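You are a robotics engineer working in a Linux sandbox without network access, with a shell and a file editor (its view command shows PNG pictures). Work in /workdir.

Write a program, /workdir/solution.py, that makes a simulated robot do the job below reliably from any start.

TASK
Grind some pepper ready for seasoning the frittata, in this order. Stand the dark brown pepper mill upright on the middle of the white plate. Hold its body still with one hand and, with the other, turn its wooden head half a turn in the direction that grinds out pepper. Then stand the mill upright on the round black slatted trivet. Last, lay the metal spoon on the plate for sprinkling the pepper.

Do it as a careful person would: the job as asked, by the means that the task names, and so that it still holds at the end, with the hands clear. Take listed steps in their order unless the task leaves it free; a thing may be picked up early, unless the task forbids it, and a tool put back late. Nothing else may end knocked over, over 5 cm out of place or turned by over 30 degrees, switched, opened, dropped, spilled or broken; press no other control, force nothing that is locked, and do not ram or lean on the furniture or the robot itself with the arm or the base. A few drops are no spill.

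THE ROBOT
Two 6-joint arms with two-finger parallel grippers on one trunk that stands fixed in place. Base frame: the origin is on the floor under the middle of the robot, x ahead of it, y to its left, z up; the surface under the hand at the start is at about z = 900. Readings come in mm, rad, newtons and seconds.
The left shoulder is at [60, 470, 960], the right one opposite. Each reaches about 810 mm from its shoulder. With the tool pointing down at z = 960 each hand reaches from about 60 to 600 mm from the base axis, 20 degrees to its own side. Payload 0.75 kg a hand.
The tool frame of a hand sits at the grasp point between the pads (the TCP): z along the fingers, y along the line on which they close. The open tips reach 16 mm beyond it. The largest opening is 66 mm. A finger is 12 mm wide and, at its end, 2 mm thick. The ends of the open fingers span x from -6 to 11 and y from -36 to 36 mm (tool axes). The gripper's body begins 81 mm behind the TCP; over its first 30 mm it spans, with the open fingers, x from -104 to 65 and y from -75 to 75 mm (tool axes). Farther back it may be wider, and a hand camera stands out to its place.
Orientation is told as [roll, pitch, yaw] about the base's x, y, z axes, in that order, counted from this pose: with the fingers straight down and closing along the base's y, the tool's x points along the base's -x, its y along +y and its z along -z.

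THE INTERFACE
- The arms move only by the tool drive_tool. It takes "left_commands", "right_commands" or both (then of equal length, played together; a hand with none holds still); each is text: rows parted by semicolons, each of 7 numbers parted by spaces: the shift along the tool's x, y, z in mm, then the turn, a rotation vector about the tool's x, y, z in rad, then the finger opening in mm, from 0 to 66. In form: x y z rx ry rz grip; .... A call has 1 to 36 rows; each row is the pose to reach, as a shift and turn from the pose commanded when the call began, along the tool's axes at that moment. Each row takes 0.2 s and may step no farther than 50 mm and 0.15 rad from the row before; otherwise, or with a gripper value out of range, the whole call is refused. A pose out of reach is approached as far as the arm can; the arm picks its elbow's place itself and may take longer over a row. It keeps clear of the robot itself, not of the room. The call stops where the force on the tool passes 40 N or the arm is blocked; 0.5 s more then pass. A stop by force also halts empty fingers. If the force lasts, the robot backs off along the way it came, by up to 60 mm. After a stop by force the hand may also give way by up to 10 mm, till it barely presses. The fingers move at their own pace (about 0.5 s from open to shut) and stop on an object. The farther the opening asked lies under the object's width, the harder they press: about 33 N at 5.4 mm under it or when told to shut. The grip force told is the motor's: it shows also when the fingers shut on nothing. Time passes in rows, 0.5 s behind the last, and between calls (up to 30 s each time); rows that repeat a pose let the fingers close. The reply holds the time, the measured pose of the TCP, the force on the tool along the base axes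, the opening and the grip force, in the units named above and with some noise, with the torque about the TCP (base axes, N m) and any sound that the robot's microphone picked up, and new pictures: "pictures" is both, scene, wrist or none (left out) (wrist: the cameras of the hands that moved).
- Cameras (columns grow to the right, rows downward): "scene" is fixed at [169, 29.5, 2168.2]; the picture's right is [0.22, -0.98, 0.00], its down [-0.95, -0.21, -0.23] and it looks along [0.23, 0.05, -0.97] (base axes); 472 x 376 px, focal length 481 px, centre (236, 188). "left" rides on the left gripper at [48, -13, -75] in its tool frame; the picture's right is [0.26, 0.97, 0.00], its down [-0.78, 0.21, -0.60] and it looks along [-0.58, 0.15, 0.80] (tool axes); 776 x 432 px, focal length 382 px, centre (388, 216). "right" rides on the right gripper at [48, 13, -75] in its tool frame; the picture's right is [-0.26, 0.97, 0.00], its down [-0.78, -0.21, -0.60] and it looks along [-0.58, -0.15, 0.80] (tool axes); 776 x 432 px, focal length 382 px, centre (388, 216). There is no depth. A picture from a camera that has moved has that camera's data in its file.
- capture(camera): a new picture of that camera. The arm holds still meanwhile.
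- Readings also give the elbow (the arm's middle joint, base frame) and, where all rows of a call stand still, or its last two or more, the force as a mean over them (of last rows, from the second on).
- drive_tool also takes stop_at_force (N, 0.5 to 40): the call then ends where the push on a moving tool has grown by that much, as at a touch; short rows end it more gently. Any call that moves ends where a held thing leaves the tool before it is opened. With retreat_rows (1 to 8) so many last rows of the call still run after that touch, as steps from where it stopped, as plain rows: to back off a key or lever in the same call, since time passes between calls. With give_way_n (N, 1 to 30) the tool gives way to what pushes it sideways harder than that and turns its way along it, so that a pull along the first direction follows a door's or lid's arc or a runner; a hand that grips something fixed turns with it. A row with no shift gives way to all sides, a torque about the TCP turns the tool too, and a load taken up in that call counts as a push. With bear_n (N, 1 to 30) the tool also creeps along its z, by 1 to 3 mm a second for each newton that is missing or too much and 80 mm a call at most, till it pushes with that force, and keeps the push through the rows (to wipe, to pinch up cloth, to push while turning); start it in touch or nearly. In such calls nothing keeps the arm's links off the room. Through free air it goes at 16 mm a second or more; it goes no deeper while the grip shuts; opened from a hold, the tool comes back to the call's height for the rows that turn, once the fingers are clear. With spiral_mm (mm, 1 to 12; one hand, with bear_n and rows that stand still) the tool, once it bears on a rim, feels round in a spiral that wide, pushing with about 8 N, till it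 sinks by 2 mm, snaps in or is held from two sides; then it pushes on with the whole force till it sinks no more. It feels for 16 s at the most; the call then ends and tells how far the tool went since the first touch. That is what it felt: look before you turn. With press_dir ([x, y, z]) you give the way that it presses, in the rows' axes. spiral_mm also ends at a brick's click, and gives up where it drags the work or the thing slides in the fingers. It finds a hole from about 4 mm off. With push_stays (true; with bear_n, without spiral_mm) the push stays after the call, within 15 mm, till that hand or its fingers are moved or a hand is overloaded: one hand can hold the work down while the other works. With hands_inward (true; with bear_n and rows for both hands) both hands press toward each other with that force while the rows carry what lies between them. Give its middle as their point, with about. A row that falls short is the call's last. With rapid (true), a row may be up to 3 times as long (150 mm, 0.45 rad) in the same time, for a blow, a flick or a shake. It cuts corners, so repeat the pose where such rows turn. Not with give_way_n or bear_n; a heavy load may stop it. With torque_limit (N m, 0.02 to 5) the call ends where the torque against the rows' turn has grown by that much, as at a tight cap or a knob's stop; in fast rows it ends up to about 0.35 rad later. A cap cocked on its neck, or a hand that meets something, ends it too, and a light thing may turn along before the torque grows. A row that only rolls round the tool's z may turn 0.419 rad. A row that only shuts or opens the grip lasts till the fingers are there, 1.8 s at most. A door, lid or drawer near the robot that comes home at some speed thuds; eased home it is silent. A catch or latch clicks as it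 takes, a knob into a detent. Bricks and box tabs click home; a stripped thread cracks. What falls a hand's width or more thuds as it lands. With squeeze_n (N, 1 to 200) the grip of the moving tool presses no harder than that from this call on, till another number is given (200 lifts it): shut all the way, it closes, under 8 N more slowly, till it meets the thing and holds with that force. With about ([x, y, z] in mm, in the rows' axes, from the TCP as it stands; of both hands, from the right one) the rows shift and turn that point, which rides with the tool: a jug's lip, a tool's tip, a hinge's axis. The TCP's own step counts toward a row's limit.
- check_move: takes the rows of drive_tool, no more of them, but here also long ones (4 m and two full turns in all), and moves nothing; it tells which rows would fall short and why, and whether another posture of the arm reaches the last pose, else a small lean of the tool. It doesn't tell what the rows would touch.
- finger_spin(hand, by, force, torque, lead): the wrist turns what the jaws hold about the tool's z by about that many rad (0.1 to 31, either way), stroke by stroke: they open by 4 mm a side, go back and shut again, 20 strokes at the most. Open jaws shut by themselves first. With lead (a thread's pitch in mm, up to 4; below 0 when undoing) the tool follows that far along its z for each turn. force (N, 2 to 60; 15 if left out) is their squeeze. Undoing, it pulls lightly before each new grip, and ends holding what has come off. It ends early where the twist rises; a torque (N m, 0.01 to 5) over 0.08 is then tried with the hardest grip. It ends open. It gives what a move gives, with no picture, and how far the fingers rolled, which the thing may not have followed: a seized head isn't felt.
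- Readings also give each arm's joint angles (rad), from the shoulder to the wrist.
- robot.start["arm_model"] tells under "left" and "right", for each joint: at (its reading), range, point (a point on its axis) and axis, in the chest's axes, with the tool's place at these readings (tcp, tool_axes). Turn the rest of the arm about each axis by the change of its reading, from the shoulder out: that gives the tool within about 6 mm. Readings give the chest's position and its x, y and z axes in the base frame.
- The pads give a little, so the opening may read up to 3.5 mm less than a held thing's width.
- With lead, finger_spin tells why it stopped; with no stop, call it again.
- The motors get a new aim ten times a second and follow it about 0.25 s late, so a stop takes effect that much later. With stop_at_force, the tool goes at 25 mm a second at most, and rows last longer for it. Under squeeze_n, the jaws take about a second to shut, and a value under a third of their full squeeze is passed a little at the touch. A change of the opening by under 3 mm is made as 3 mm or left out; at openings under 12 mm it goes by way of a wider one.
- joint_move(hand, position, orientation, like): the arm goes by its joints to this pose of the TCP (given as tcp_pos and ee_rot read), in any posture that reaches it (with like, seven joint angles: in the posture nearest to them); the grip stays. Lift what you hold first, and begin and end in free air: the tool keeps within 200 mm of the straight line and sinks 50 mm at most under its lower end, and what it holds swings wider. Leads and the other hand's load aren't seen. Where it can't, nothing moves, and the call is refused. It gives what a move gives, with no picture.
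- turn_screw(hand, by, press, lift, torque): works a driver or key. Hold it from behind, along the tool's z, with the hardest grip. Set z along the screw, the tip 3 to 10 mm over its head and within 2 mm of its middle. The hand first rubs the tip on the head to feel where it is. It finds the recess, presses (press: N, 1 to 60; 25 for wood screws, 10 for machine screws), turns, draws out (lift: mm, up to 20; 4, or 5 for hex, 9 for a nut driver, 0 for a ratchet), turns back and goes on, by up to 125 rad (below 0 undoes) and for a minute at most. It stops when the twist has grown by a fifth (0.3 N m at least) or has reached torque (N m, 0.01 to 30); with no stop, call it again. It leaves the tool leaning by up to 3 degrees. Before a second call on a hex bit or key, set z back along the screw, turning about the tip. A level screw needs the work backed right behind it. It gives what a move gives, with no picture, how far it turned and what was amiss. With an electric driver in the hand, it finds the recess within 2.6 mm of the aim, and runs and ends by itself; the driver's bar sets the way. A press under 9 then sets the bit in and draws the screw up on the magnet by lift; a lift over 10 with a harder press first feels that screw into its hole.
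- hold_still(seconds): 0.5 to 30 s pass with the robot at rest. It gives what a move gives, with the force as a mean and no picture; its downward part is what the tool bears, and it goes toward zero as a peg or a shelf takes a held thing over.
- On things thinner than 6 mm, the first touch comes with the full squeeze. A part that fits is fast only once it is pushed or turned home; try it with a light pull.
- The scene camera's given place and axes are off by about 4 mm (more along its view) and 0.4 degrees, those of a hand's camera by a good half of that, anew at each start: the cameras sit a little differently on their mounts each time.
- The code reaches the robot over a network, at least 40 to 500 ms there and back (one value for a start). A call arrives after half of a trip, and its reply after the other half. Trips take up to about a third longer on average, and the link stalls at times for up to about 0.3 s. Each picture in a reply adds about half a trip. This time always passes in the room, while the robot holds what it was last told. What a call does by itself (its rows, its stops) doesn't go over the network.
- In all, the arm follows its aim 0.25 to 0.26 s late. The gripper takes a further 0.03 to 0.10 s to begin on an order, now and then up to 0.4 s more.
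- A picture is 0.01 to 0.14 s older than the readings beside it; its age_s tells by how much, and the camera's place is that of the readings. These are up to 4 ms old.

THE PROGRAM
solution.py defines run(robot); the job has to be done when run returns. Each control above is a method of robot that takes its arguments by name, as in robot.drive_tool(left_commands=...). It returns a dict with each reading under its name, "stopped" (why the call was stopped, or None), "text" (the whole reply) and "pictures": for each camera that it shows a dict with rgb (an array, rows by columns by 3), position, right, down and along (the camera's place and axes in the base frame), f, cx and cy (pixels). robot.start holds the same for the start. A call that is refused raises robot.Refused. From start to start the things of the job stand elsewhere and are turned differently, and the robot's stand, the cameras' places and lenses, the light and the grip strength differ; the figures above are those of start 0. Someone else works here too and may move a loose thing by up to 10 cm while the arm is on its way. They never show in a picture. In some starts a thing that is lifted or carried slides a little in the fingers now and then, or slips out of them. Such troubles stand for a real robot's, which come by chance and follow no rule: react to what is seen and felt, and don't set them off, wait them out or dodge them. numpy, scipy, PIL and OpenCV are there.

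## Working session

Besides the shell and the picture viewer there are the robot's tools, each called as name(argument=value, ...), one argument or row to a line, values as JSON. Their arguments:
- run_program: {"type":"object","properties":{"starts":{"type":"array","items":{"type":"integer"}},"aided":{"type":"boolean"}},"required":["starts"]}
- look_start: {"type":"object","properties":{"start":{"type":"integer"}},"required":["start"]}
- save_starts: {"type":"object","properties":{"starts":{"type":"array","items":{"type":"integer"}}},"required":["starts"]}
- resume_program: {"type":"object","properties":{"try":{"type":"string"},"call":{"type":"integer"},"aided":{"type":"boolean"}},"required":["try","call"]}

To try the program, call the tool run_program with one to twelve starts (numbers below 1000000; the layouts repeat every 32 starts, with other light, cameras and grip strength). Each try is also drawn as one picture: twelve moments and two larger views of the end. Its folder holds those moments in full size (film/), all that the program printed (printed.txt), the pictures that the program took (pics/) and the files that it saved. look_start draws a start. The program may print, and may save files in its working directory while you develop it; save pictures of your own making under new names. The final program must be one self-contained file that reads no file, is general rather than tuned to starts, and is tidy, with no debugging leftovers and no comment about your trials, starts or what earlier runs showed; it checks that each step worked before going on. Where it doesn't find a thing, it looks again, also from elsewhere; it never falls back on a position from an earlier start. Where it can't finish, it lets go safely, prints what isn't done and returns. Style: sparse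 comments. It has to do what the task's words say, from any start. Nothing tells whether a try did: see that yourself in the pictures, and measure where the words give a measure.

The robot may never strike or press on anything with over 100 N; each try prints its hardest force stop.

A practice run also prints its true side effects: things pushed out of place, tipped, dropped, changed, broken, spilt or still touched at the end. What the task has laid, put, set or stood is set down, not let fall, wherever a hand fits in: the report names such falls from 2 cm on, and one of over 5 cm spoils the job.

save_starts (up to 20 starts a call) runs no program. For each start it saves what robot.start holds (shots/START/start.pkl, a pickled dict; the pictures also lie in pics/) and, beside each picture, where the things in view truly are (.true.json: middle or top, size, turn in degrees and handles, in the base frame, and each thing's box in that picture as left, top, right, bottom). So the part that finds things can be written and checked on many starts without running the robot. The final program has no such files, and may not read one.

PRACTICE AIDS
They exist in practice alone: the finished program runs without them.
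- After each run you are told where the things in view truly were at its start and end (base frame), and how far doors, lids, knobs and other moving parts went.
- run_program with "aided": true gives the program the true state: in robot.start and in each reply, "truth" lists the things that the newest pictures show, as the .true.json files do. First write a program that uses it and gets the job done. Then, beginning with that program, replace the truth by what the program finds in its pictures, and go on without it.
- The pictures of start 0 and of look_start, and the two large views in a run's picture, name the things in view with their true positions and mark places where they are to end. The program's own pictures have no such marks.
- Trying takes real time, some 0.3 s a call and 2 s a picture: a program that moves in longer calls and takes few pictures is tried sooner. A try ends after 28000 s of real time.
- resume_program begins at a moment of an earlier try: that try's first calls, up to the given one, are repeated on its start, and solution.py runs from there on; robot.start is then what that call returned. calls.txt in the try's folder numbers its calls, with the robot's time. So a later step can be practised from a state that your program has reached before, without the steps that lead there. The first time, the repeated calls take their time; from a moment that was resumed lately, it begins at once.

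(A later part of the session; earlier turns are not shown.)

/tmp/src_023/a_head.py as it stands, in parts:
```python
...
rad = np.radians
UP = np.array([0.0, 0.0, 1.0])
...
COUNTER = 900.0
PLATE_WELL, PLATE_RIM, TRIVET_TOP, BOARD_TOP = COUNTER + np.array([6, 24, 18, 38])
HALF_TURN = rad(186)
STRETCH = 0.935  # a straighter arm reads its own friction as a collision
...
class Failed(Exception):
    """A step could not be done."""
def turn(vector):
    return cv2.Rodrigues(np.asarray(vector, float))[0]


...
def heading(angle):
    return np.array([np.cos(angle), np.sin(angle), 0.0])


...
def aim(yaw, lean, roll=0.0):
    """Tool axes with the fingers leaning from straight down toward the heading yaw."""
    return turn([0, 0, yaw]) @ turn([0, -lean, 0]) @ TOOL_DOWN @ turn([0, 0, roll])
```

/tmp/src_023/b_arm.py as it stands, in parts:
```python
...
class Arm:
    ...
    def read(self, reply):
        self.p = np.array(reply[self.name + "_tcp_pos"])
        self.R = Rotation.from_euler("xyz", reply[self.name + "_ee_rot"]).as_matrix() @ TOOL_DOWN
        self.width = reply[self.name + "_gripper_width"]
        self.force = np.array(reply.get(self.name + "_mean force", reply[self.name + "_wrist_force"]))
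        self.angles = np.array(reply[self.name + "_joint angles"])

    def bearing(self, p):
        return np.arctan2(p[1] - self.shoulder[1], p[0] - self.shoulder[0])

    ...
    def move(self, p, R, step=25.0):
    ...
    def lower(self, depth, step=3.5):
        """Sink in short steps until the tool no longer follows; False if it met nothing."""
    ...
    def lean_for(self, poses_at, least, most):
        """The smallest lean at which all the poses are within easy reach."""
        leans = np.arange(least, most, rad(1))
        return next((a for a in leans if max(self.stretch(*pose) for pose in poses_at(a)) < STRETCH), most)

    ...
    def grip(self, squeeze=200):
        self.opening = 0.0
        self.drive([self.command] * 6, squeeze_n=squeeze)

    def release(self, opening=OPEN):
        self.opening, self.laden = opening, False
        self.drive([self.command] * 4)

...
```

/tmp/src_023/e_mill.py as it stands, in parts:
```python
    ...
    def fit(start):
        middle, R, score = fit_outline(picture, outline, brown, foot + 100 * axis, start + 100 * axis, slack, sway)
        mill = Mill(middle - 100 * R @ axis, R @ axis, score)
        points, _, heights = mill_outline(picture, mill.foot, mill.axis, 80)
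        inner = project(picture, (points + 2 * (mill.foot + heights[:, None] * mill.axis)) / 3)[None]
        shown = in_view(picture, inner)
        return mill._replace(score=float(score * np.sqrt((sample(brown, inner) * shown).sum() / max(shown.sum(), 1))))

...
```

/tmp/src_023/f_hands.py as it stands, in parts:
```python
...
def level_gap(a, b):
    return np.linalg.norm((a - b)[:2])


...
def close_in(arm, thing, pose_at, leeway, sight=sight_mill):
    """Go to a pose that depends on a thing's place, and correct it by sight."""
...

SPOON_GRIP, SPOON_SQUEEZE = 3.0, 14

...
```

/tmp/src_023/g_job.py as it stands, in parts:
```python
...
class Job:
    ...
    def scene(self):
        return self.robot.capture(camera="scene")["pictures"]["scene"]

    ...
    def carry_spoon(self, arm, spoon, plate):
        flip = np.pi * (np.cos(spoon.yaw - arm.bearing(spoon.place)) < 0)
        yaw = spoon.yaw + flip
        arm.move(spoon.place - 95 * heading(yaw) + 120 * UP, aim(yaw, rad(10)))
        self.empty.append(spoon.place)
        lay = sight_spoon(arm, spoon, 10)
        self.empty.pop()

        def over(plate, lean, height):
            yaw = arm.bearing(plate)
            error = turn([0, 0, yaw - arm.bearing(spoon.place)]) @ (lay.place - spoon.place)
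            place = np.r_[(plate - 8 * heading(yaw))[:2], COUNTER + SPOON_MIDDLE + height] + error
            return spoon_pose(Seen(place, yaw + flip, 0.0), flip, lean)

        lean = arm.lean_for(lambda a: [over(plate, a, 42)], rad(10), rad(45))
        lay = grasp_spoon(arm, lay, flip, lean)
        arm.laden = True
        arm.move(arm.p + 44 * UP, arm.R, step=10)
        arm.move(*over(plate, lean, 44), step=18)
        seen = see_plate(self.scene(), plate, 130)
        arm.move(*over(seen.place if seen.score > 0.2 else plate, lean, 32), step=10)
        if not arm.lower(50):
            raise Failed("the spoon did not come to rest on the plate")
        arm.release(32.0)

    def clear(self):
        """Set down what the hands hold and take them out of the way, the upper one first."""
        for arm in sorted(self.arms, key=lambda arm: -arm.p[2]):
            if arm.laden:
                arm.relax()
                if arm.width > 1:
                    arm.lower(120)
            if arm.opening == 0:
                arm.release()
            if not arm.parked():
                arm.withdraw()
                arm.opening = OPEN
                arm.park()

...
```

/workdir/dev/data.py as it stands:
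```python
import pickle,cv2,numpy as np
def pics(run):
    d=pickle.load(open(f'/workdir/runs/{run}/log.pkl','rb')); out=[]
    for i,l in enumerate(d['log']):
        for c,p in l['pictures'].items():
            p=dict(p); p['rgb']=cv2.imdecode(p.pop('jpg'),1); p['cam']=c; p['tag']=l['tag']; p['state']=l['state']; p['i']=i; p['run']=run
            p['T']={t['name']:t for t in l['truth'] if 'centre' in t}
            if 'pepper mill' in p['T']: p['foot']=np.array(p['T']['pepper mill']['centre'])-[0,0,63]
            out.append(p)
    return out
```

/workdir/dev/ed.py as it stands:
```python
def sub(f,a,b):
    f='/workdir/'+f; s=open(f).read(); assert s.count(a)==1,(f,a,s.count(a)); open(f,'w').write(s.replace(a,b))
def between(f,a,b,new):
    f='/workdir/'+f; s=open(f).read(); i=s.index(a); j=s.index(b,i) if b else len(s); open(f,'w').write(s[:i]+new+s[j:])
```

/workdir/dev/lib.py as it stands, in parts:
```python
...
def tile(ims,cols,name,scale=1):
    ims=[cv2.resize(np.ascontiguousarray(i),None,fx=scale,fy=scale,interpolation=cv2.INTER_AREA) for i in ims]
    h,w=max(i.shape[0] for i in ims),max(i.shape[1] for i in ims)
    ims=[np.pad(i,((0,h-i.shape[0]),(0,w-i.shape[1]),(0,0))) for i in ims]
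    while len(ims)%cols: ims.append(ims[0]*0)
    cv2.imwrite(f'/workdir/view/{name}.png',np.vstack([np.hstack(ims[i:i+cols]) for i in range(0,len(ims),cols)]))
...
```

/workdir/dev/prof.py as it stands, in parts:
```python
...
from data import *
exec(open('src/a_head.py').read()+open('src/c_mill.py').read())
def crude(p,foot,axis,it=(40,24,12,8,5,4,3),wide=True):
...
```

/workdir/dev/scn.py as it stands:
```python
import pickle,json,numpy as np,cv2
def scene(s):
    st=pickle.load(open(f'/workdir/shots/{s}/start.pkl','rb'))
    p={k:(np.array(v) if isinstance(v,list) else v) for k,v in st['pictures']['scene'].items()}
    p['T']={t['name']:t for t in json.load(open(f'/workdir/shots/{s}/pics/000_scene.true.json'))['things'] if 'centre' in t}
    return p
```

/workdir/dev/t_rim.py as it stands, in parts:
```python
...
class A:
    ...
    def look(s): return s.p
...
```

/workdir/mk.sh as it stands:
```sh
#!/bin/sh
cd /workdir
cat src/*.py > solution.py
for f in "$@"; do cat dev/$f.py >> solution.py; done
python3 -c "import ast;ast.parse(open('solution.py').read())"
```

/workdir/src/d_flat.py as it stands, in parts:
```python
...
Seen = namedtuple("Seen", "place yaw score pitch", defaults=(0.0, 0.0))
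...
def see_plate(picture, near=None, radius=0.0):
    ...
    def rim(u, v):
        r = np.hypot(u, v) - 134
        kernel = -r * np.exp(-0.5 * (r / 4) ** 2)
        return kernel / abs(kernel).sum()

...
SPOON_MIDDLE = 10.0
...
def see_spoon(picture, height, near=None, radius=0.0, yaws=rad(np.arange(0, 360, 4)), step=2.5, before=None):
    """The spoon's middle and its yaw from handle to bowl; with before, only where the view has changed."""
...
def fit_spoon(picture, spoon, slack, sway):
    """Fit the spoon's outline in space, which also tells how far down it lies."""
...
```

```bash
cd /workdir && cat > /tmp/e.py <<'E'
exec(open('/workdir/dev/ed.py').read())
between('src/f_hands.py','SPOON_GRIP, SPOON_SQUEEZE',None,'''SPOON_SQUEEZE = 14

# Half a turn of the hand or none, its lean along the spoon, and how far from the spoon's middle it grips.
Pinch = namedtuple("Pinch", "flip lean along")


def sight_spoon(arm, guess, slack=3):
    picture, best = arm.look(), Seen(None, 0.0)
    starts = [(guess, slack, rad(2.5)), (guess, max(slack, 6), rad([8, 8, 2.5]))]
    if slack > 8:
        rough = see_spoon(picture, guess.place[2], guess.place, 45, guess.yaw + rad(np.arange(-12, 13, 2)), 1.5)
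        starts = [(start._replace(pitch=pitch), slack, rad(3)) for pitch in rad([0, -12, 12]) for start in (rough, guess)]
    for start in starts:
        best = max(best, fit_spoon(picture, *start), key=lambda fit: fit.score)
        if best.score > 0.72:
            break
    if best.score < (0.5 if slack > 8 else 0.4):
        raise Failed("the spoon is not where it was")
    return best


def spoon_pose(spoon, pinch, above=0.0):
    """The tool pose with the finger tips on either side of the handle."""
    R = aim(spoon.yaw + pinch.flip, pinch.lean)
    return spoon.place + pinch.along * heading(spoon.yaw) + (2 + above) * UP - 7 * R[:, 2], R


def grasp_spoon(arm, spoon, pinch):
    yaw = spoon.yaw + pinch.flip
    arm.move(spoon.place - (100 if pinch.flip else 40) * heading(yaw) + 55 * UP, aim(yaw, pinch.lean))
    spoon = sight_spoon(arm, spoon, 6)
    arm.opening = 32.0
    close_in(arm, spoon, lambda spoon: spoon_pose(spoon, pinch, 18), [6, 2.5, 8], sight_spoon)
    if not arm.lower(50):
        raise Failed("the fingers did not get down to the spoon")
    arm.grip(SPOON_SQUEEZE)
    if not 1.5 < arm.width < 16:
        raise Failed("the fingers did not close on the spoon's handle")
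''')
between('src/g_job.py','        def over(plate, lean, height):','    def clear(self):','''        along = -28.0 if abs(level_gap(spoon.place, plate) - PLATE_RADIUS) < 35 else 3.0

        def over(plate, lean, height):
            yaw = arm.bearing(plate)
            error = turn([0, 0, yaw - arm.bearing(spoon.place)]) @ (seen.place - spoon.place)
            place = np.r_[(plate - 8 * heading(yaw))[:2], COUNTER + SPOON_MIDDLE + height] + error
            return spoon_pose(Seen(place, yaw + flip), Pinch(flip, lean, along))

        lean = arm.lean_for(lambda a: [over(plate, a, 42)], rad(10), rad(45))
        grasp_spoon(arm, seen, Pinch(flip, lean, along))
        arm.laden = True
        arm.move(arm.p + 44 * UP, arm.R, step=10)
        arm.move(*over(plate, lean, 44), step=18)
        again = see_plate(self.scene(), plate, 130)
        arm.move(*over(again.place if again.score > 0.2 else plate, lean, 32), step=10)
        if not arm.lower(50):
            raise Failed("the spoon did not come to rest on the plate")
        arm.release(32.0)

''')
sub('src/g_job.py','lay = sight_spoon(arm, spoon, 10)','seen = sight_spoon(arm, spoon, 10)')
sub('src/g_job.py','''        self.empty.pop()

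        along''','''        self.empty.pop()
        along''')
sub('src/d_flat.py','np.hypot(u, v) - 134','np.hypot(u, v) - PLATE_RADIUS')
sub('src/a_head.py','HALF_TURN =','PLATE_RADIUS = 134.0\nHALF_TURN =')
E
python3 /tmp/e.py; python3 dev/t_rim.py 023_ 022_
```

```text
022_start32 
    0.83>0.84 [  3. -11.  -0.] p-3 (tilt 0) | 0.82>0.83 [ 1. -6.  0.] p-2 | 0.79>0.83 [ 0. -4.  0.] p-0 | 
    0.67>0.74 [ 11.   3. -15.] p-3 (tilt 17) | 0.63>0.80 [ 12.  13. -16.] p-3 | 0.46>0.72 [ 12.  16. -14.] p-2
022_start35 
    0.73>0.75 [ 0.  7. 10.] p2 (tilt 0) | 0.78>0.81 [-0.  6.  9.] p1 | 0.78>0.84 [1. 6. 7.] p2 | 
    0.49>0.56 [ 13.  12. -19.] p7 (tilt 16) | 0.52>0.59 [ 15.  12. -15.] p2 | 0.58>0.65 [ 15.  14. -13.] p-1
022_start37 
    0.79>0.81 [10. -5.  7.] p-1 (tilt 0) | 0.77>0.78 [10. -2.  7.] p-0 | 0.76>0.80 [ 5. -5.  4.] p-3 | 0.77>0.80 [ 5. -5.  2.] p-3 | 
    0.53>0.61 [ 7. -0. -7.] p6 (tilt 12) | 0.45>0.56 [ 4.  2. -3.] p7 | 
    0.53>0.61 [  7.  -2. -11.] p12 (tilt 12) | 0.44>0.53 [ 10.   6. -10.] p9 | 
    0.46>0.61 [ 7. -0. -7.] p6 (tilt 12) | 0.37>0.52 [ 5.  2. -4.] p7 | 
    0.20>0.59 [  7.  -2. -10.] p11 (tilt 12)
022_start41 
    0.80>0.81 [-7. -9.  1.] p3 (tilt 0) | 0.68>0.71 [  3. -18.  -2.] p1 | 0.66>0.70 [  7. -13.  -2.] p1 | 0.69>0.77 [ 10. -18.  -6.] p-1 | 
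    0.76>0.80 [ -6. -12.  -2.] p4 (tilt 0) | 0.74>0.78 [  9. -19.  -4.] p2 | 0.80>0.83 [ 13. -12.  -4.] p1 | 0.80>0.82 [ 13. -13.  -4.] p1
022_start44 
    0.87>0.89 [1. 5. 6.] p-1 (tilt 0) | 0.84>0.87 [1. 1. 2.] p0 | 0.84>0.85 [-1. -0. -1.] p2 | 
    0.31>0.77 [ 2.  8. -1.] p10 (tilt 2) | 
    0.26>0.77 [3. 6. 3.] p3 (tilt 2) | 
    0.27>0.78 [2. 5. 6.] p1 (tilt 2)
022_start51 
023_start37 
    0.83>0.85 [10. -5.  8.] p-2 (tilt 0) | 0.76>0.80 [11. -2.  8.] p-3 | 0.76>0.80 [ 5. -5.  4.] p-3 | 0.77>0.82 [ 6. -6.  2.] p-3 | 
    0.61>0.69 [ 17.   3. -19.] p-5 (tilt 23) | 0.55>0.60 [ 14.   7. -17.] p2 | 0.71>0.78 [ 17.   3. -15.] p-3 | 0.76>0.78 [ 15.   2. -15.] p-4
023_start38 
    0.79>0.81 [ 2. -0.  1.] p1 (tilt 0) | 0.72>0.73 [ 6.  8. -4.] p0 | 0.84>0.87 [ 8.  4. -3.] p-1 | 0.76>0.79 [ 9.  6. -5.] p-1 | 0.78>0.83 [10.  6. -6.] p-1 | 
    0.64>0.71 [ 2.  0. -2.] p-10 (tilt 11) | 0.55>0.60 [ 1.  2. -2.] p-10 | 0.44>0.60 [ 6.  5. -4.] p-11
023_start42 
    0.87>0.89 [ 3. -7.  0.] p1 (tilt 0) | 0.78>0.82 [-1. -2. -3.] p1 | 0.81>0.83 [ 3. -1. -3.] p-0 | 0.84>0.84 [ 3. -1. -3.] p-0 | 
    0.55>0.73 [ 4. -5.  0.] p-11 (tilt 12) | 0.53>0.73 [-1. -2. -2.] p-8 | 0.56>0.75 [ 1. -2. -5.] p-9 | 0.53>0.79 [ 2. -1. -3.] p-12 | 
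    0.42>0.65 [ 4. -5. -0.] p-9 (tilt 12) | 
    0.42>0.62 [  9.  -2. -11.] p-11 (tilt 12) | 
    0.09>0.75 [ 5. -3. -6.] p-13 (tilt 12)
023_start44 
    0.88>0.89 [-0.  5.  7.] p-2 (tilt 0) | 0.87>0.89 [ 1. -0.  1.] p0 | 0.84>0.87 [ 0. -1. -0.] p1 | 
    0.83>0.85 [-1.  5.  4.] p1 (tilt 4) | 0.80>0.84 [1. 2. 2.] p0 | 0.63>0.83 [ 1. -1. -0.] p1
023_start46 
    0.84>0.85 [4. 2. 9.] p0 (tilt 0) | 
    0.12>FAIL (tilt 13) | 
    0.67>0.70 [25. 17. -5.] p-8 (tilt 17) | 0.77>0.73 [ 22.  19. -15.] p-2 | 0.80>0.77 [ 13.  13. -11.] p3 | 
    0.70>0.64 [12.  7.  8.] p1 (tilt 14) | 0.69>0.73 [ 6. 10.  1.] p2 | 0.64>0.71 [ 3. 12. -4.] p3 | 0.68>0.73 [ 2.  8. -1.] p3 | 
    0.70>0.66 [13. 18.  1.] p-5 (tilt 14) | 0.72>0.75 [ 6. 11. -1.] p2 | 0.66>0.75 [ 2. 11. -3.] p3 | 0.70>0.76 [ 1.  8. -1.] p2
023_start51 
    0.86>0.88 [-2. -4.  2.] p-3 (tilt 0) | 0.79>0.84 [-1. -0. -0.] p-2 | 0.82>0.84 [ 1.  0. -2.] p-0 | 
    0.62>0.74 [  1.  -7. -11.] p-2 (tilt 8) | 0.58>0.69 [ 1.  2. -4.] p-8 | 0.37>0.72 [ 3.  6. -7.] p-7 | 
    0.64>0.76 [ 1. -4. -9.] p-4 (tilt 8) | 0.58>0.70 [ 1.  3. -6.] p-7 | 0.37>0.71 [ 4.  8. -9.] p-5 | 
    0.64>0.74 [  1.  -6. -11.] p-2 (tilt 8) | 0.55>0.66 [-1. -8. -5.] p-4 | 0.35>0.71 [ 2.  4. -4.] p-7 | 
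    0.63>0.74 [  1.  -7. -10.] p-2 (tilt 8) | 0.56>0.67 [ 1.  4. -6.] p-7 | 0.37>0.73 [  4.   8. -16.] p-3
```

```bash
cd /workdir && python3 dev/t_rim.py 021_ 016_ 015_ | cut -c1-170 | paste -sd' ' | sed 's/ 0[12][0-9]_start/\n&/g' | sed 's/  */ /g; s/\[[^]]*\] //g' | cut -c1-200
```

```text
015_start0 0.81>0.82 p-2 (tilt 0) | 0.80>0.82 p-1 | 0.66>0.83 p0 | 0.73>0.83 p0 | 0.72>0.83 p0
 015_start14 0.84>0.84 p-1 (tilt 0) | 0.82>0.84 p-0 | 0.73>0.74 p1
 015_start2 0.83>0.89 p-0 (tilt 0) | 0.82>0.83 p-1 | 0.78>0.80 p-2 | 0.77>0.80 p-2 | 0.79>0.81 p-2
 015_start5 0.75>0.77 p-2 (tilt 0) | 0.74>0.78 p-2 | 0.75>0.78 p-2 | 0.75>0.80 p-3
 016_start11 0.80>0.82 p-1 (tilt 0) | 0.82>0.84 p-1 | 0.83>0.85 p-0
 016_start12 0.79>0.82 p-3 (tilt 0) | 0.16>FAIL (tilt 8) | 0.70>0.75 p-2 (tilt 14) | 0.73>0.76 p-0 | 0.56>0.82 p2 | 0.50>0.85 p1 | 0.54>0.82 p2
 016_start13 0.88>0.88 p-2 (tilt 0) | 0.76>0.78 p-3 | 0.78>0.80 p-2 | 0.77>0.80 p-4 | 0.77>0.80 p-5
 016_start15 0.82>0.83 p-1 (tilt 0) | 0.79>0.84 p-0 | 0.84>0.86 p1 | 0.84>0.86 p1 | 0.85>0.86 p2
 016_start16 0.81>0.84 p2 (tilt 0) | 0.76>0.72 p5 | 0.78>0.78 p5 | 0.76>0.77 p-1 | 0.79>0.81 p-1
 016_start17 0.80>0.83 p-2 (tilt 0) | 0.82>0.82 p2 | 0.75>0.77 p2
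 016_start3 0.83>0.88 p3 (tilt 0) | 0.17>FAIL (tilt 17) | 0.69>0.74 p0 (tilt 17) | 0.68>0.74 p2 | 0.57>0.75 p6
 016_start6 0.82>0.86 p1 (tilt 0) | 0.12>FAIL (tilt 3) | 0.82>0.85 p1 (tilt 4) | 0.74>0.77 p0 | 0.79>0.78 p-0 | 0.79>0.79 p-1 | 0.78>0.79 p-1
 016_start7 0.79>0.82 p-2 (tilt 0) | 0.82>0.84 p-2 | 0.60>0.75 p-1 | 0.59>0.78 p-1 | 0.62>0.79 p-1 | 0.63>0.67 p-2 (tilt 14) | 0.55>0.67 p-2 | 0.50>0.84 p-2 | 0.48>0.82 p-2 | 0.50>0.81 p-2
 016_start8 0.80>0.83 p0 (tilt 0) | 0.80>0.84 p0 | 0.84>0.85 p1 | 0.82>0.84 p1 | 0.82>0.84 p1
 021_start22 0.86>0.89 p1 (tilt 0) | 0.12>FAIL (tilt 14) | 0.77>0.81 p-5 (tilt 14) | 0.69>0.79 p-3 | 0.69>0.81 p-3 | 0.79>0.87 p-4 | 0.75>0.87 p-6
 021_start23 0.81>0.83 p2 (tilt 0) | 0.78>0.78 p4 | 0.76>0.82 p-0 | 0.75>0.83 p-1
 021_start24 0.83>0.86 p2 (tilt 0) | 0.79>0.80 p2 | 0.73>0.77 p1 | 0.75>0.79 p-0
 021_start25 0.76>0.77 p-1 (tilt 0) | 0.79>0.79 p0 | 0.72>0.80 p1 | 0.69>0.79 p1
 021_start26 0.85>0.85 p2 (tilt 0) | 0.81>0.83 p2 | 0.77>0.80 p-0 | 0.79>0.81 p-0
 021_start27 0.63>0.69 p3 (tilt 0) | 0.64>0.69 p2 | 0.50>0.64 p0
 021_start28 0.82>0.84 p0 (tilt 0) | 0.77>0.81 p-1 | 0.83>0.84 p-1
 021_start29 0.81>0.84 p0 (tilt 0) | 0.80>0.81 p1 | 0.80>0.80 p0 | 0.81>0.81 p-1
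 021_start30 0.87>0.89 p0 (tilt 0) | 0.80>0.82 p-0 | 0.85>0.86 p-2 | 0.84>0.86 p-2
 021_start31 0.74>0.75 p3 (tilt 0) | 0.67>0.68 p3 | 0.78>0.79 p1 | 0.77>0.81 p1
```

```bash
cd /workdir && ./mk.sh hook x_slip && echo ok
```

```text
ok
```

run_program(
  starts=[42,51,37,55,60],
  aided=true,
)

```text
start 42: the program ran to its end; ended at 460 s after 262 calls; force stops 0; side effects: plate was pushed out of place; plate is still touched; picture: runs/024_start42/film.png
truly, at the start (base frame, mm): pepper mill middle [592.0, 68.0, 1001.0], turned -90.0 degrees; dinner plate middle [385.0, 50.0, 912.0], turned -90.0 degrees; pepper mill head middle [592.0, 68.0, 1090.0], turned to 0.0 degrees (shut 0.0, open 360.0); trivet top [341.0, 319.0, 918.0], turned 0.0 degrees; spoon middle [374.0, -217.0, 909.0], turned -136.0 degrees; trivet middle [341.0, 319.0, 909.0], turned 0.0 degrees; salt mill head middle [630.0, -510.0, 1052.0], turned to 0.0 degrees (shut 0.0, open 360.0); oven temperature dial middle [219.0, 530.0, 796.0], turned to 0.0 degrees (shut 0.0, open 260.0); salt mill middle [630.0, -510.0, 963.0], turned -90.0 degrees; back left burner knob middle [598.0, 308.0, 917.0], turned to 0.0 degrees (shut 0.0, open 180.0)
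truly, at the end (base frame, mm): pepper mill middle [322.0, 348.0, 981.0], turned -170.0 degrees; dinner plate middle [166.0, 187.0, 882.0], turned 8.0 degrees; pepper mill head middle [322.0, 348.0, 1070.0], turned to 189.2 degrees (shut 0.0, open 360.0); spoon middle [347.0, 186.0, 909.0], turned -116.0 degrees; pepper mill nut middle [322.0, 348.0, 1102.0], turned to 0.0 degrees (shut 0.0, open 180.0); trivet middle [323.0, 349.0, 909.0], turned -22.0 degrees; salt mill nut middle [630.0, -510.0, 1084.0], turned to 0.0 degrees (shut 0.0, open 180.0); salt mill head middle [630.0, -510.0, 1052.0], turned to 0.0 degrees (shut 0.0, open 360.0); oven temperature dial middle [219.0, 530.0, 796.0], turned to 0.0 degrees (shut 0.0, open 260.0); salt mill middle [630.0, -510.0, 963.0], turned -90.0 degrees; back left burner knob middle [598.0, 308.0, 917.0], turned to 0.0 degrees (shut 0.0, open 180.0)
truly, parts that move: pepper mill head turns from 0 (shut) to 360 (open) degrees: 0 at the start, -0.3 to 189.2 on the way, 189.2 at the end; salt mill head turns from 0 (shut) to 360 (open) degrees: 0 at the start, 0 to 0 on the way, 0 at the end; oven temperature dial turns from 0 (shut) to 260 (open) degrees: 0 at the start, 0 to 0 on the way, 0 at the end; back left burner knob turns from 0 (shut) to 180 (open) degrees: 0 at the start, 0 to 0 on the way, 0 at the end; pepper mill nut turns from 0 (shut) to 180 (open) degrees: 0 at the start, 0 to 0 on the way, 0 at the end; front left burner knob turns from 0 (shut) to 180 (open) degrees: 0 at the start, 0 to 0 on the way, 0 at the end; top drawer unit drawer slides from 0 (shut) to 475 (open) mm: 0 at the start, 0 to 0 on the way, 0 at the end; back middle burner knob turns from 0 (shut) to 180 (open) degrees: 0 at the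 start, 0 to 0 on the way, 0 at the end
Setback: dropped mill.
Setback: dropped spoon.
Setback: the plate was not found.
Setback: the plate was not found.
Setback: the plate was not found.
Setback: the plate was not found.
Not done: laying the spoon on the plate; checking that the mill still stands on the trivet; taking the hands away.

start 51: the program ran to its end; ended at 336 s after 213 calls; force stops 0; side effects: none; picture: runs/024_start51/film.png
truly, at the start (base frame, mm): pepper mill middle [592.0, -132.0, 1001.0], turned -90.0 degrees; dinner plate middle [385.0, -150.0, 912.0], turned -90.0 degrees; pepper mill head middle [592.0, -132.0, 1090.0], turned to 0.0 degrees (shut 0.0, open 360.0); trivet top [363.0, 224.0, 918.0], turned -174.0 degrees; spoon middle [386.0, -437.0, 909.0], turned 46.0 degrees; trivet middle [363.0, 224.0, 909.0], turned -174.0 degrees; oven temperature dial middle [219.0, 330.0, 796.0], turned to 0.0 degrees (shut 0.0, open 260.0); salt mill head middle [630.0, -710.0, 1052.0], turned to 0.0 degrees (shut 0.0, open 360.0); table fork middle [679.0, -348.0, 1028.0], turned 63.0 degrees; courgette slice middle [664.0, -283.0, 984.0], turned 156.0 degrees; front middle burner cap middle [675.0, 550.0, 924.0], turned -90.0 degrees
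truly, at the end (base frame, mm): pepper mill middle [359.0, 219.0, 981.0], turned -63.0 degrees; dinner plate middle [389.0, -155.0, 912.0], turned -88.0 degrees; pepper mill head middle [359.0, 219.0, 1070.0], turned to 186.4 degrees (shut 0.0, open 360.0); trivet top [363.0, 224.0, 918.0], turned -174.0 degrees; spoon middle [373.0, -157.0, 921.0], turned 54.0 degrees; pepper mill nut middle [359.0, 219.0, 1102.0], turned to 0.0 degrees (shut 0.0, open 180.0); trivet middle [363.0, 224.0, 909.0], turned -174.0 degrees; oven temperature dial middle [219.0, 330.0, 796.0], turned to 0.0 degrees (shut 0.0, open 260.0); salt mill head middle [630.0, -710.0, 1052.0], turned to 0.0 degrees (shut 0.0, open 360.0); table fork middle [679.0, -348.0, 1028.0], turned 63.0 degrees; oven mode dial middle [219.0, 670.0, 796.0], turned to 0.0 degrees (shut 0.0, open 270.0)
truly, parts that move: pepper mill head turns from 0 (shut) to 360 (open) degrees: 0 at the start, 0 to 186.4 on the way, 186.4 at the end; oven temperature dial turns from 0 (shut) to 260 (open) degrees: 0 at the start, 0 to 0 on the way, 0 at the end; salt mill head turns from 0 (shut) to 360 (open) degrees: 0 at the start, 0 to 0 on the way, 0 at the end; pepper mill nut turns from 0 (shut) to 180 (open) degrees: 0 at the start, 0 to 0 on the way, 0 at the end; top drawer unit drawer slides from 0 (shut) to 475 (open) mm: 0 at the start, 0 to 0 on the way, 0 at the end; back left burner knob turns from 0 (shut) to 180 (open) degrees: 0 at the start, 0 to 0 on the way, 0 at the end; front left burner knob turns from 0 (shut) to 180 (open) degrees: 0 at the start, 0 to 0 on the way, 0 at the end; second drawer unit drawer slides from 0 (shut) to 475 (open) mm: 0 at the start, 0 to 0 on the way, 0 at the end
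Setback: dropped mill.
Setback: dropped spoon.
Done.

start 37: the program ran to its end; ended at 388 s after 220 calls; force stops 0; side effects: none; picture: runs/024_start37/film.png
truly, at the start (base frame, mm): pepper mill middle [592.0, 68.0, 1001.0], turned -90.0 degrees; dinner plate middle [371.0, 34.0, 912.0], turned -8.0 degrees; pepper mill head middle [592.0, 68.0, 1090.0], turned to 0.0 degrees (shut 0.0, open 360.0); trivet top [380.0, 341.0, 918.0], turned -129.0 degrees; spoon middle [399.0, -264.0, 909.0], turned 130.0 degrees; trivet middle [380.0, 341.0, 909.0], turned -129.0 degrees; salt mill head middle [630.0, -510.0, 1052.0], turned to 0.0 degrees (shut 0.0, open 360.0); oven temperature dial middle [219.0, 530.0, 796.0], turned to 0.0 degrees (shut 0.0, open 260.0); salt mill middle [630.0, -510.0, 963.0], turned -90.0 degrees; back left burner knob middle [598.0, 308.0, 917.0], turned to 0.0 degrees (shut 0.0, open 180.0)
truly, at the end (base frame, mm): pepper mill middle [377.0, 345.0, 981.0], turned -72.0 degrees; dinner plate middle [373.0, 35.0, 912.0], turned -7.0 degrees; pepper mill head middle [377.0, 345.0, 1070.0], turned to 193.0 degrees (shut 0.0, open 360.0); trivet top [380.0, 341.0, 918.0], turned -129.0 degrees; spoon middle [372.0, 31.0, 922.0], turned -126.0 degrees; pepper mill nut middle [377.0, 345.0, 1102.0], turned to 0.0 degrees (shut 0.0, open 180.0); trivet middle [380.0, 341.0, 909.0], turned -129.0 degrees; salt mill nut middle [630.0, -510.0, 1084.0], turned to 0.0 degrees (shut 0.0, open 180.0); salt mill head middle [630.0, -510.0, 1052.0], turned to 0.0 degrees (shut 0.0, open 360.0); oven temperature dial middle [219.0, 530.0, 796.0], turned to 0.0 degrees (shut 0.0, open 260.0); salt mill middle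 [630.0, -510.0, 963.0], turned -90.0 degrees; back left burner knob middle [598.0, 308.0, 917.0], turned to 0.0 degrees (shut 0.0, open 180.0)
truly, parts that move: pepper mill head turns from 0 (shut) to 360 (open) degrees: 0 at the start, 0 to 193 on the way, 193 at the end; salt mill head turns from 0 (shut) to 360 (open) degrees: 0 at the start, 0 to 0 on the way, 0 at the end; oven temperature dial turns from 0 (shut) to 260 (open) degrees: 0 at the start, 0 to 0 on the way, 0 at the end; back left burner knob turns from 0 (shut) to 180 (open) degrees: 0 at the start, 0 to 0 on the way, 0 at the end; front left burner knob turns from 0 (shut) to 180 (open) degrees: 0 at the start, 0 to 0 on the way, 0 at the end; top drawer unit drawer slides from 0 (shut) to 475 (open) mm: 0 at the start, 0 to 0 on the way, 0 at the end; back middle burner knob turns from 0 (shut) to 180 (open) degrees: 0 at the start, 0 to 0 on the way, 0 at the end; pepper mill nut turns from 0 (shut) to 180 (open) degrees: 0 at the start, 0 to 0 on the way, 0 at the end
Setback: dropped mill.
Setback: dropped spoon.
Done.

start 55: the program ran to its end; ended at 389 s after 264 calls; force stops 0; side effects: none; picture: runs/024_start55/film.png
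truly, at the start (base frame, mm): pepper mill middle [592.0, 68.0, 1001.0], turned -90.0 degrees; dinner plate middle [385.0, 50.0, 912.0], turned -90.0 degrees; pepper mill head middle [592.0, 68.0, 1090.0], turned to 0.0 degrees (shut 0.0, open 360.0); trivet top [323.0, 330.0, 918.0], turned -2.0 degrees; spoon middle [451.0, -272.0, 909.0], turned -107.0 degrees; trivet middle [323.0, 330.0, 909.0], turned -2.0 degrees; salt mill head middle [630.0, -510.0, 1052.0], turned to 0.0 degrees (shut 0.0, open 360.0); oven temperature dial middle [219.0, 530.0, 796.0], turned to 0.0 degrees (shut 0.0, open 260.0); salt mill middle [630.0, -510.0, 963.0], turned -90.0 degrees; back left burner knob middle [598.0, 308.0, 917.0], turned to 0.0 degrees (shut 0.0, open 180.0)
truly, at the end (base frame, mm): pepper mill middle [319.0, 328.0, 981.0], turned -83.0 degrees; dinner plate middle [387.0, 41.0, 912.0], turned -91.0 degrees; pepper mill head middle [319.0, 328.0, 1070.0], turned to 183.9 degrees (shut 0.0, open 360.0); trivet top [323.0, 330.0, 918.0], turned -2.0 degrees; spoon middle [370.0, 17.0, 922.0], turned -123.0 degrees; pepper mill nut middle [319.0, 328.0, 1102.0], turned to 0.0 degrees (shut 0.0, open 180.0); trivet middle [323.0, 330.0, 909.0], turned -2.0 degrees; salt mill nut middle [630.0, -510.0, 1084.0], turned to 0.0 degrees (shut 0.0, open 180.0); salt mill head middle [630.0, -510.0, 1052.0], turned to 0.0 degrees (shut 0.0, open 360.0); oven temperature dial middle [219.0, 530.0, 796.0], turned to 0.0 degrees (shut 0.0, open 260.0); salt mill middle [630.0, -510.0, 963.0], turned -90.0 degrees; back left burner knob middle [598.0, 308.0, 917.0], turned to 0.0 degrees (shut 0.0, open 180.0)
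truly, parts that move: pepper mill head turns from 0 (shut) to 360 (open) degrees: 0 at the start, 0 to 183.9 on the way, 183.9 at the end; salt mill head turns from 0 (shut) to 360 (open) degrees: 0 at the start, 0 to 0 on the way, 0 at the end; oven temperature dial turns from 0 (shut) to 260 (open) degrees: 0 at the start, 0 to 0 on the way, 0 at the end; back left burner knob turns from 0 (shut) to 180 (open) degrees: 0 at the start, 0 to 0 on the way, 0 at the end; front left burner knob turns from 0 (shut) to 180 (open) degrees: 0 at the start, 0 to 0 on the way, 0 at the end; top drawer unit drawer slides from 0 (shut) to 475 (open) mm: 0 at the start, 0 to 0 on the way, 0 at the end; back middle burner knob turns from 0 (shut) to 180 (open) degrees: 0 at the start, 0 to 0 on the way, 0 at the end; pepper mill nut turns from 0 (shut) to 180 (open) degrees: 0 at the start, 0 to 0 on the way, 0 at the end
Setback: dropped mill.
Setback: dropped spoon.
Setback: the right arm stopped: stopped in row 5 (right hand): the held thing left the tool; the commanded pose is now the measured one.
Done.

start 60: the program ran to its end; ended at 322 s after 208 calls; force stops 0; side effects: none; picture: runs/024_start60/film.png
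truly, at the start (base frame, mm): pepper mill middle [592.0, 68.0, 1001.0], turned -90.0 degrees; dinner plate middle [385.0, 50.0, 912.0], turned -90.0 degrees; pepper mill head middle [592.0, 68.0, 1090.0], turned to 0.0 degrees (shut 0.0, open 360.0); trivet top [365.0, 342.0, 918.0], turned 96.0 degrees; spoon middle [305.0, -239.0, 909.0], turned -145.0 degrees; trivet middle [365.0, 342.0, 909.0], turned 96.0 degrees; salt mill head middle [630.0, -510.0, 1052.0], turned to 0.0 degrees (shut 0.0, open 360.0); oven temperature dial middle [219.0, 530.0, 796.0], turned to 0.0 degrees (shut 0.0, open 260.0); salt mill middle [630.0, -510.0, 963.0], turned -90.0 degrees; back left burner knob middle [598.0, 308.0, 917.0], turned to 0.0 degrees (shut 0.0, open 180.0)
truly, at the end (base frame, mm): pepper mill middle [368.0, 342.0, 981.0], turned -44.0 degrees; dinner plate middle [386.0, 48.0, 912.0], turned -88.0 degrees; pepper mill head middle [368.0, 342.0, 1070.0], turned to 186.8 degrees (shut 0.0, open 360.0); trivet top [365.0, 342.0, 918.0], turned 96.0 degrees; spoon middle [375.0, 31.0, 921.0], turned -130.0 degrees; pepper mill nut middle [368.0, 342.0, 1102.0], turned to 0.0 degrees (shut 0.0, open 180.0); trivet middle [365.0, 342.0, 909.0], turned 96.0 degrees; salt mill nut middle [630.0, -510.0, 1084.0], turned to 0.0 degrees (shut 0.0, open 180.0); salt mill head middle [630.0, -510.0, 1052.0], turned to 0.0 degrees (shut 0.0, open 360.0); oven temperature dial middle [219.0, 530.0, 796.0], turned to 0.0 degrees (shut 0.0, open 260.0); salt mill middle [630.0, -510.0, 963.0], turned -90.0 degrees; back left burner knob middle [598.0, 308.0, 917.0], turned to 0.0 degrees (shut 0.0, open 180.0)
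truly, parts that move: pepper mill head turns from 0 (shut) to 360 (open) degrees: 0 at the start, -0.4 to 186.8 on the way, 186.8 at the end; salt mill head turns from 0 (shut) to 360 (open) degrees: 0 at the start, 0 to 0 on the way, 0 at the end; oven temperature dial turns from 0 (shut) to 260 (open) degrees: 0 at the start, 0 to 0 on the way, 0 at the end; back left burner knob turns from 0 (shut) to 180 (open) degrees: 0 at the start, 0 to 0 on the way, 0 at the end; pepper mill nut turns from 0 (shut) to 180 (open) degrees: 0 at the start, 0 to 0 on the way, 0 at the end; front left burner knob turns from 0 (shut) to 180 (open) degrees: 0 at the start, 0 to 0 on the way, 0 at the end; top drawer unit drawer slides from 0 (shut) to 475 (open) mm: 0 at the start, 0 to 0 on the way, 0 at the end; back middle burner knob turns from 0 (shut) to 180 (open) degrees: 0 at the start, 0 to 0 on the way, 0 at the end
Setback: dropped mill.
Setback: dropped spoon.
Done.
```

```bash
cd /workdir && grep -A42 "DROPPED spoon" runs/024_start42/trace.txt | cut -c1-170; cat > /tmp/v.py <<'E'
exec(open('/workdir/dev/lib.py').read())
import pickle
def load(l,c):
    p=dict(l['pictures'][c]); p['rgb']=cv2.imdecode(p.pop('jpg'),1); return p
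L=pickle.load(open('/workdir/runs/024_start42/log.pkl','rb'))['log']
T=open('/workdir/runs/024_start42/trace.txt').read()
import re
n=int(re.search(r'\[(\d+)\] DROPPED spoon',T).group(1))
P=[(i+1,c,l) for i,l in enumerate(L) for c in l['pictures'] if i>n][:8]
print([(i,c) for i,c,l in P])
tile([load(l,c)['rgb'][...,::-1] for i,c,l in P],3,'rim',0.7)
E
python3 /tmp/v.py; grep -A30 "DROPPED spoon" runs/024_start55/trace.txt | cut -c1-170
```

```text
[168] DROPPED spoon 8 15 [379.5 -86.2 961.1] 0.0
[168] FAILED dropped spoon
[171] move right [370.6 -98.9 997.9] err [-0.7  0.6 -0.4] [ 0.2 -0.2  0.2] lean 18 st 0.79 w 66.0 F [-2. -0. -9.]
[172] move right [ 360.9 -110.3 1034.5] err [-0.5  1.   0.1] [ 0.  -0.2  0.1] lean 19 st 0.80 w 66.0 F [-1. -1. -9.]
[173] move right [ 337.5 -235.5 1160.1] err [-1.8  1.5  1.2] [-0.2 -0.2  0.3] lean 19 st 0.81 w 66.0 F [ -1.   1. -10.]
[174] move right [ 295.  -470.  1190.1] err [-0.3 -0.8  0. ] [ 0.1 -0.2  0. ] lean 0 st 0.81 w 66.0 F [ -9.   1. -14.]
[175]    TRUE spoon [382.0, -78.0, 922.0] tilt 11 yaw -135.0
[175] see_plate 0.84 [390.5  53.6 924. ] 0
[175] see_spoon 0.17 [442.7 -18.5 920. ] 240
[175] see_spoon 0.22 [ 297.2 -160.2  910. ] 40
[175] see_spoon 0.70 [391.8 -69.6 915. ] 224
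[176] move right [ 323.5 -135.6 1035. ] err [-0.4 -0.6 -0.4] [0.  0.1 0. ] lean 10 st 0.79 w 66.0 F [ -9. -13.  -6.]
[177] see_spoon 0.49 [388.4 -79.6 915. ] 226
[177] fit_spoon 0.68 [396.2 -78.5 893.5] d [  7.8   1.2 -21.5] -132
[177] fit_spoon 0.68 [395.9 -78.6 894.1] d [  4.1  -9.  -20.9] -132
[177] fit_spoon 0.66 [393.6 -79.5 904.7] d [  5.2   0.1 -10.3] -131
[177] fit_spoon 0.66 [394.5 -78.8 903.7] d [  2.7  -9.2 -11.3] -131
[177] fit_spoon 0.57 [388.1 -86.  907.1] d [-0.3 -6.3 -7.9] -137
[177] fit_spoon 0.39 [396.  -68.1 904.9] d [  4.2   1.5 -10.1] -139
[178] move right [ 329.3 -152.8  948.5] err [-0.6 -1.5 -0.9] [-0.3  0.4  0.1] lean 27 st 0.60 w 66.0 F [ 9. 13.  0.]
[179] fit_spoon 0.54 [387.9 -70.  902. ] d [-8.2  8.4  8.5] -131
[179] fit_spoon 0.53 [386.3 -69.3 900.4] d [-9.9  9.2  6.9] -134
[180] move right [404.1 -51.2 928.2] err [ 3.3 -0.6  8.6] [ 0.3 -0.5 -0.3] lean 27 st 0.78 w 33.7 F [-10. -16.   4.]
[181]    TRUE dinner plate [375.0, 96.0, 913.0] tilt 0 yaw -69.0
[181]    TRUE spoon [417.0, -30.0, 922.0] tilt 11 yaw -129.0
[181] fit_spoon 0.35 [387.8 -69.5 901.8] d [-0.1  0.5 -0.2] -133
[181] fit_spoon 0.50 [386.5 -71.7 897.2] d [-1.4 -1.7 -4.8] -133
[182] move right [403.5 -53.6 923.4] err [4.6 0.2 6.3] [ 0.8 -0.8 -0.5] lean 27 st 0.78 w 33.7 F [ 7.  2. 13.]
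[183]    TRUE dinner plate [374.0, 94.0, 921.0] tilt 7 yaw -68.0
[183]    TRUE spoon [418.0, -29.0, 919.0] tilt 15 yaw -130.0
[183] fit_spoon 0.47 [389.7 -72.9 899. ] d [ 3.1 -1.2  1.8] -129
[183] fit_spoon 0.51 [389.  -72.9 900.1] d [ 2.5 -1.2  2.9] -130
[184] move right [404.9 -53.9 926.3] err [3.1 0.9 4.2] [ 0.7 -0.4 -0.6] lean 27 st 0.78 w 33.9 F [ -9. -11.   6.]
[185]    TRUE dinner plate [375.0, 95.0, 919.0] tilt 5 yaw -69.0
[185]    TRUE spoon [419.0, -29.0, 919.0] tilt 12 yaw -130.0
[185] fit_spoon 0.43 [390.8 -72.6 898.9] d [ 1.8  0.3 -1.2] -128
[185] fit_spoon 0.49 [392.1 -70.9 897.5] d [ 3.1  2.  -2.6] -128
[192] lower right True [406.4 -54.7 918. ] F [ -8. -10.   8.] z [929.7, 930.5, 930.5, 919.4, 918.1, 918.0, 917.9, 917.9, 917.8, 918.0]
[193] grip right (14,) w 4.4 [410.1 -56.5 917.6]
[194] move right [410.1 -56.5 961.6] err [-2.4  0.1 -9.3] [-1.   0.9  0.4] lean 28 st 0.80 w 4.2 F [ -0.  -2. -12.]
[195] move right [404.9  59.6 940.7] err [ 1.1 -1.2 -6.5] [-0.6 -0.3 -0.1] lean 27 st 0.93 w 4.0 F [-12. -24.  -3.]
[196]    TRUE pepper mill [332.0, 336.0, 981.0] tilt 0 yaw -159.0
[196]    TRUE dinner plate [307.0, 154.0, 914.0] tilt 1 yaw -32.0
[(175, 'scene'), (177, 'right'), (179, 'right'), (181, 'right'), (183, 'right'), (185, 'right'), (196, 'scene'), (207, 'scene')]
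[190] DROPPED spoon 13 18 [395.8 -50.6 958.9] 0.0
[190] FAILED dropped spoon
[193] move right [389.  -63.4 996. ] err [-1.1  1.1  1.4] [0.1 0.1 0.2] lean 18 st 0.85 w 65.8 F [ -2.  -1. -10.]
[194] move right [ 380.6  -74.6 1034.3] err [-1.5  0.8  0.7] [ 0.1 -0.   0.1] lean 18 st 0.86 w 65.8 F [-1. -1. -9.]
[195] move right [ 349.7 -212.5 1160. ] err [-0.3  0.2 -0.5] [ 0. -0.  0.] lean 18 st 0.84 w 65.8 F [-1.  1. -9.]
[196] move right [ 295.1 -470.1 1190. ] err [0.5 0.8 0.6] [ 0.2 -0.1  0.3] lean 0 st 0.81 w 65.8 F [ -6.   0. -12.]
[197]    TRUE spoon [387.0, -69.0, 923.0] tilt 12 yaw -108.0
[197] see_plate 0.91 [376.7  50.  924. ] 0
[197] see_spoon 0.31 [414.6  30.  920. ] 72
[197] see_spoon 0.36 [ 675. -520.  910.] 144
[197] see_spoon 0.65 [382.6 -65.7 915. ] 248
[198] move right [ 347.  -153.8 1035. ] err [ 0.3 -0.3  1.1] [ 0.1 -0.1 -0.3] lean 10 st 0.79 w 65.8 F [-10. -11.  -6.]
[199] see_spoon 0.55 [390.4 -76.9 915. ] 252
[199] fit_spoon 0.65 [390.  -77.3 917.6] d [-0.4 -0.4  2.6] -110
[199] fit_spoon 0.65 [390.6 -75.6 912.5] d [ 8.1 -9.9 -2.5] -109
[199] fit_spoon 0.69 [388.9 -76.8 922.1] d [-1.5  0.1  7.1] -109
[199] fit_spoon 0.65 [393.7 -71.2 910.1] d [11.2 -5.5 -4.9] -107
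[199] fit_spoon 0.57 [390.  -78.3 909. ] d [-0.5 -1.4 -6. ] -111
[199] fit_spoon 0.57 [391.7 -75.6 906.4] d [ 9.1 -9.9 -8.6] -110
[200] move right [ 357.  -171.6  977.1] err [-0.2  0.7 -0.3] [ 0.2 -0.1 -0.1] lean 26 st 0.65 w 65.8 F [11. 10.  2.]
[201] fit_spoon 0.53 [386.3 -71.3 918.9] d [-2.6  5.5 -3.2] -108
[201] fit_spoon 0.58 [387.6 -69.4 918.1] d [-1.4  7.3 -4. ] -108
[202] move right [395.2 -45.7 944.4] err [-0.8 -0.8 -0.7] [-0.2  0.2  0.1] lean 26 st 0.81 w 31.8 F [-12. -14.  -3.]
[203] fit_spoon 0.73 [392.1 -66.4 918.6] d [4.5 3.  0.4] -108
[204] move right [399.7 -42.7 944.9] err [ 0.6 -1.  -0.1] [-0.3  0.2 -0. ] lean 26 st 0.81 w 31.8 F [-14. -13.  -4.]
[205] fit_spoon 0.77 [392.8 -63.2 917. ] d [ 0.7  3.2 -1.6] -108
[211] lower right True [401.  -42.8 936.2] F [-4. -4.  1.] z [943.7, 943.7, 944.8, 944.8, 941.8, 939.3, 936.4, 936.3, 936.1, 936.2]
[212] grip right (14,) w 9.3 [401.6 -44.7 935.8]
[213] move right [401.6 -44.7 979.8] err [ 0.  -0.2 -2.9] [-0.1 -0.   0.1] lean 26 st 0.84 w 9.3 F [ -1.  -2. -10.]
[214] STOPPED drive_tool stopped in row 5 (right hand): the held thing left the tool; the commanded pose is now the measured one
[215] FAILED the right arm stopped: stopped in row 5 (right hand): the held thing left the tool; the commanded pose is now the measured one
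```

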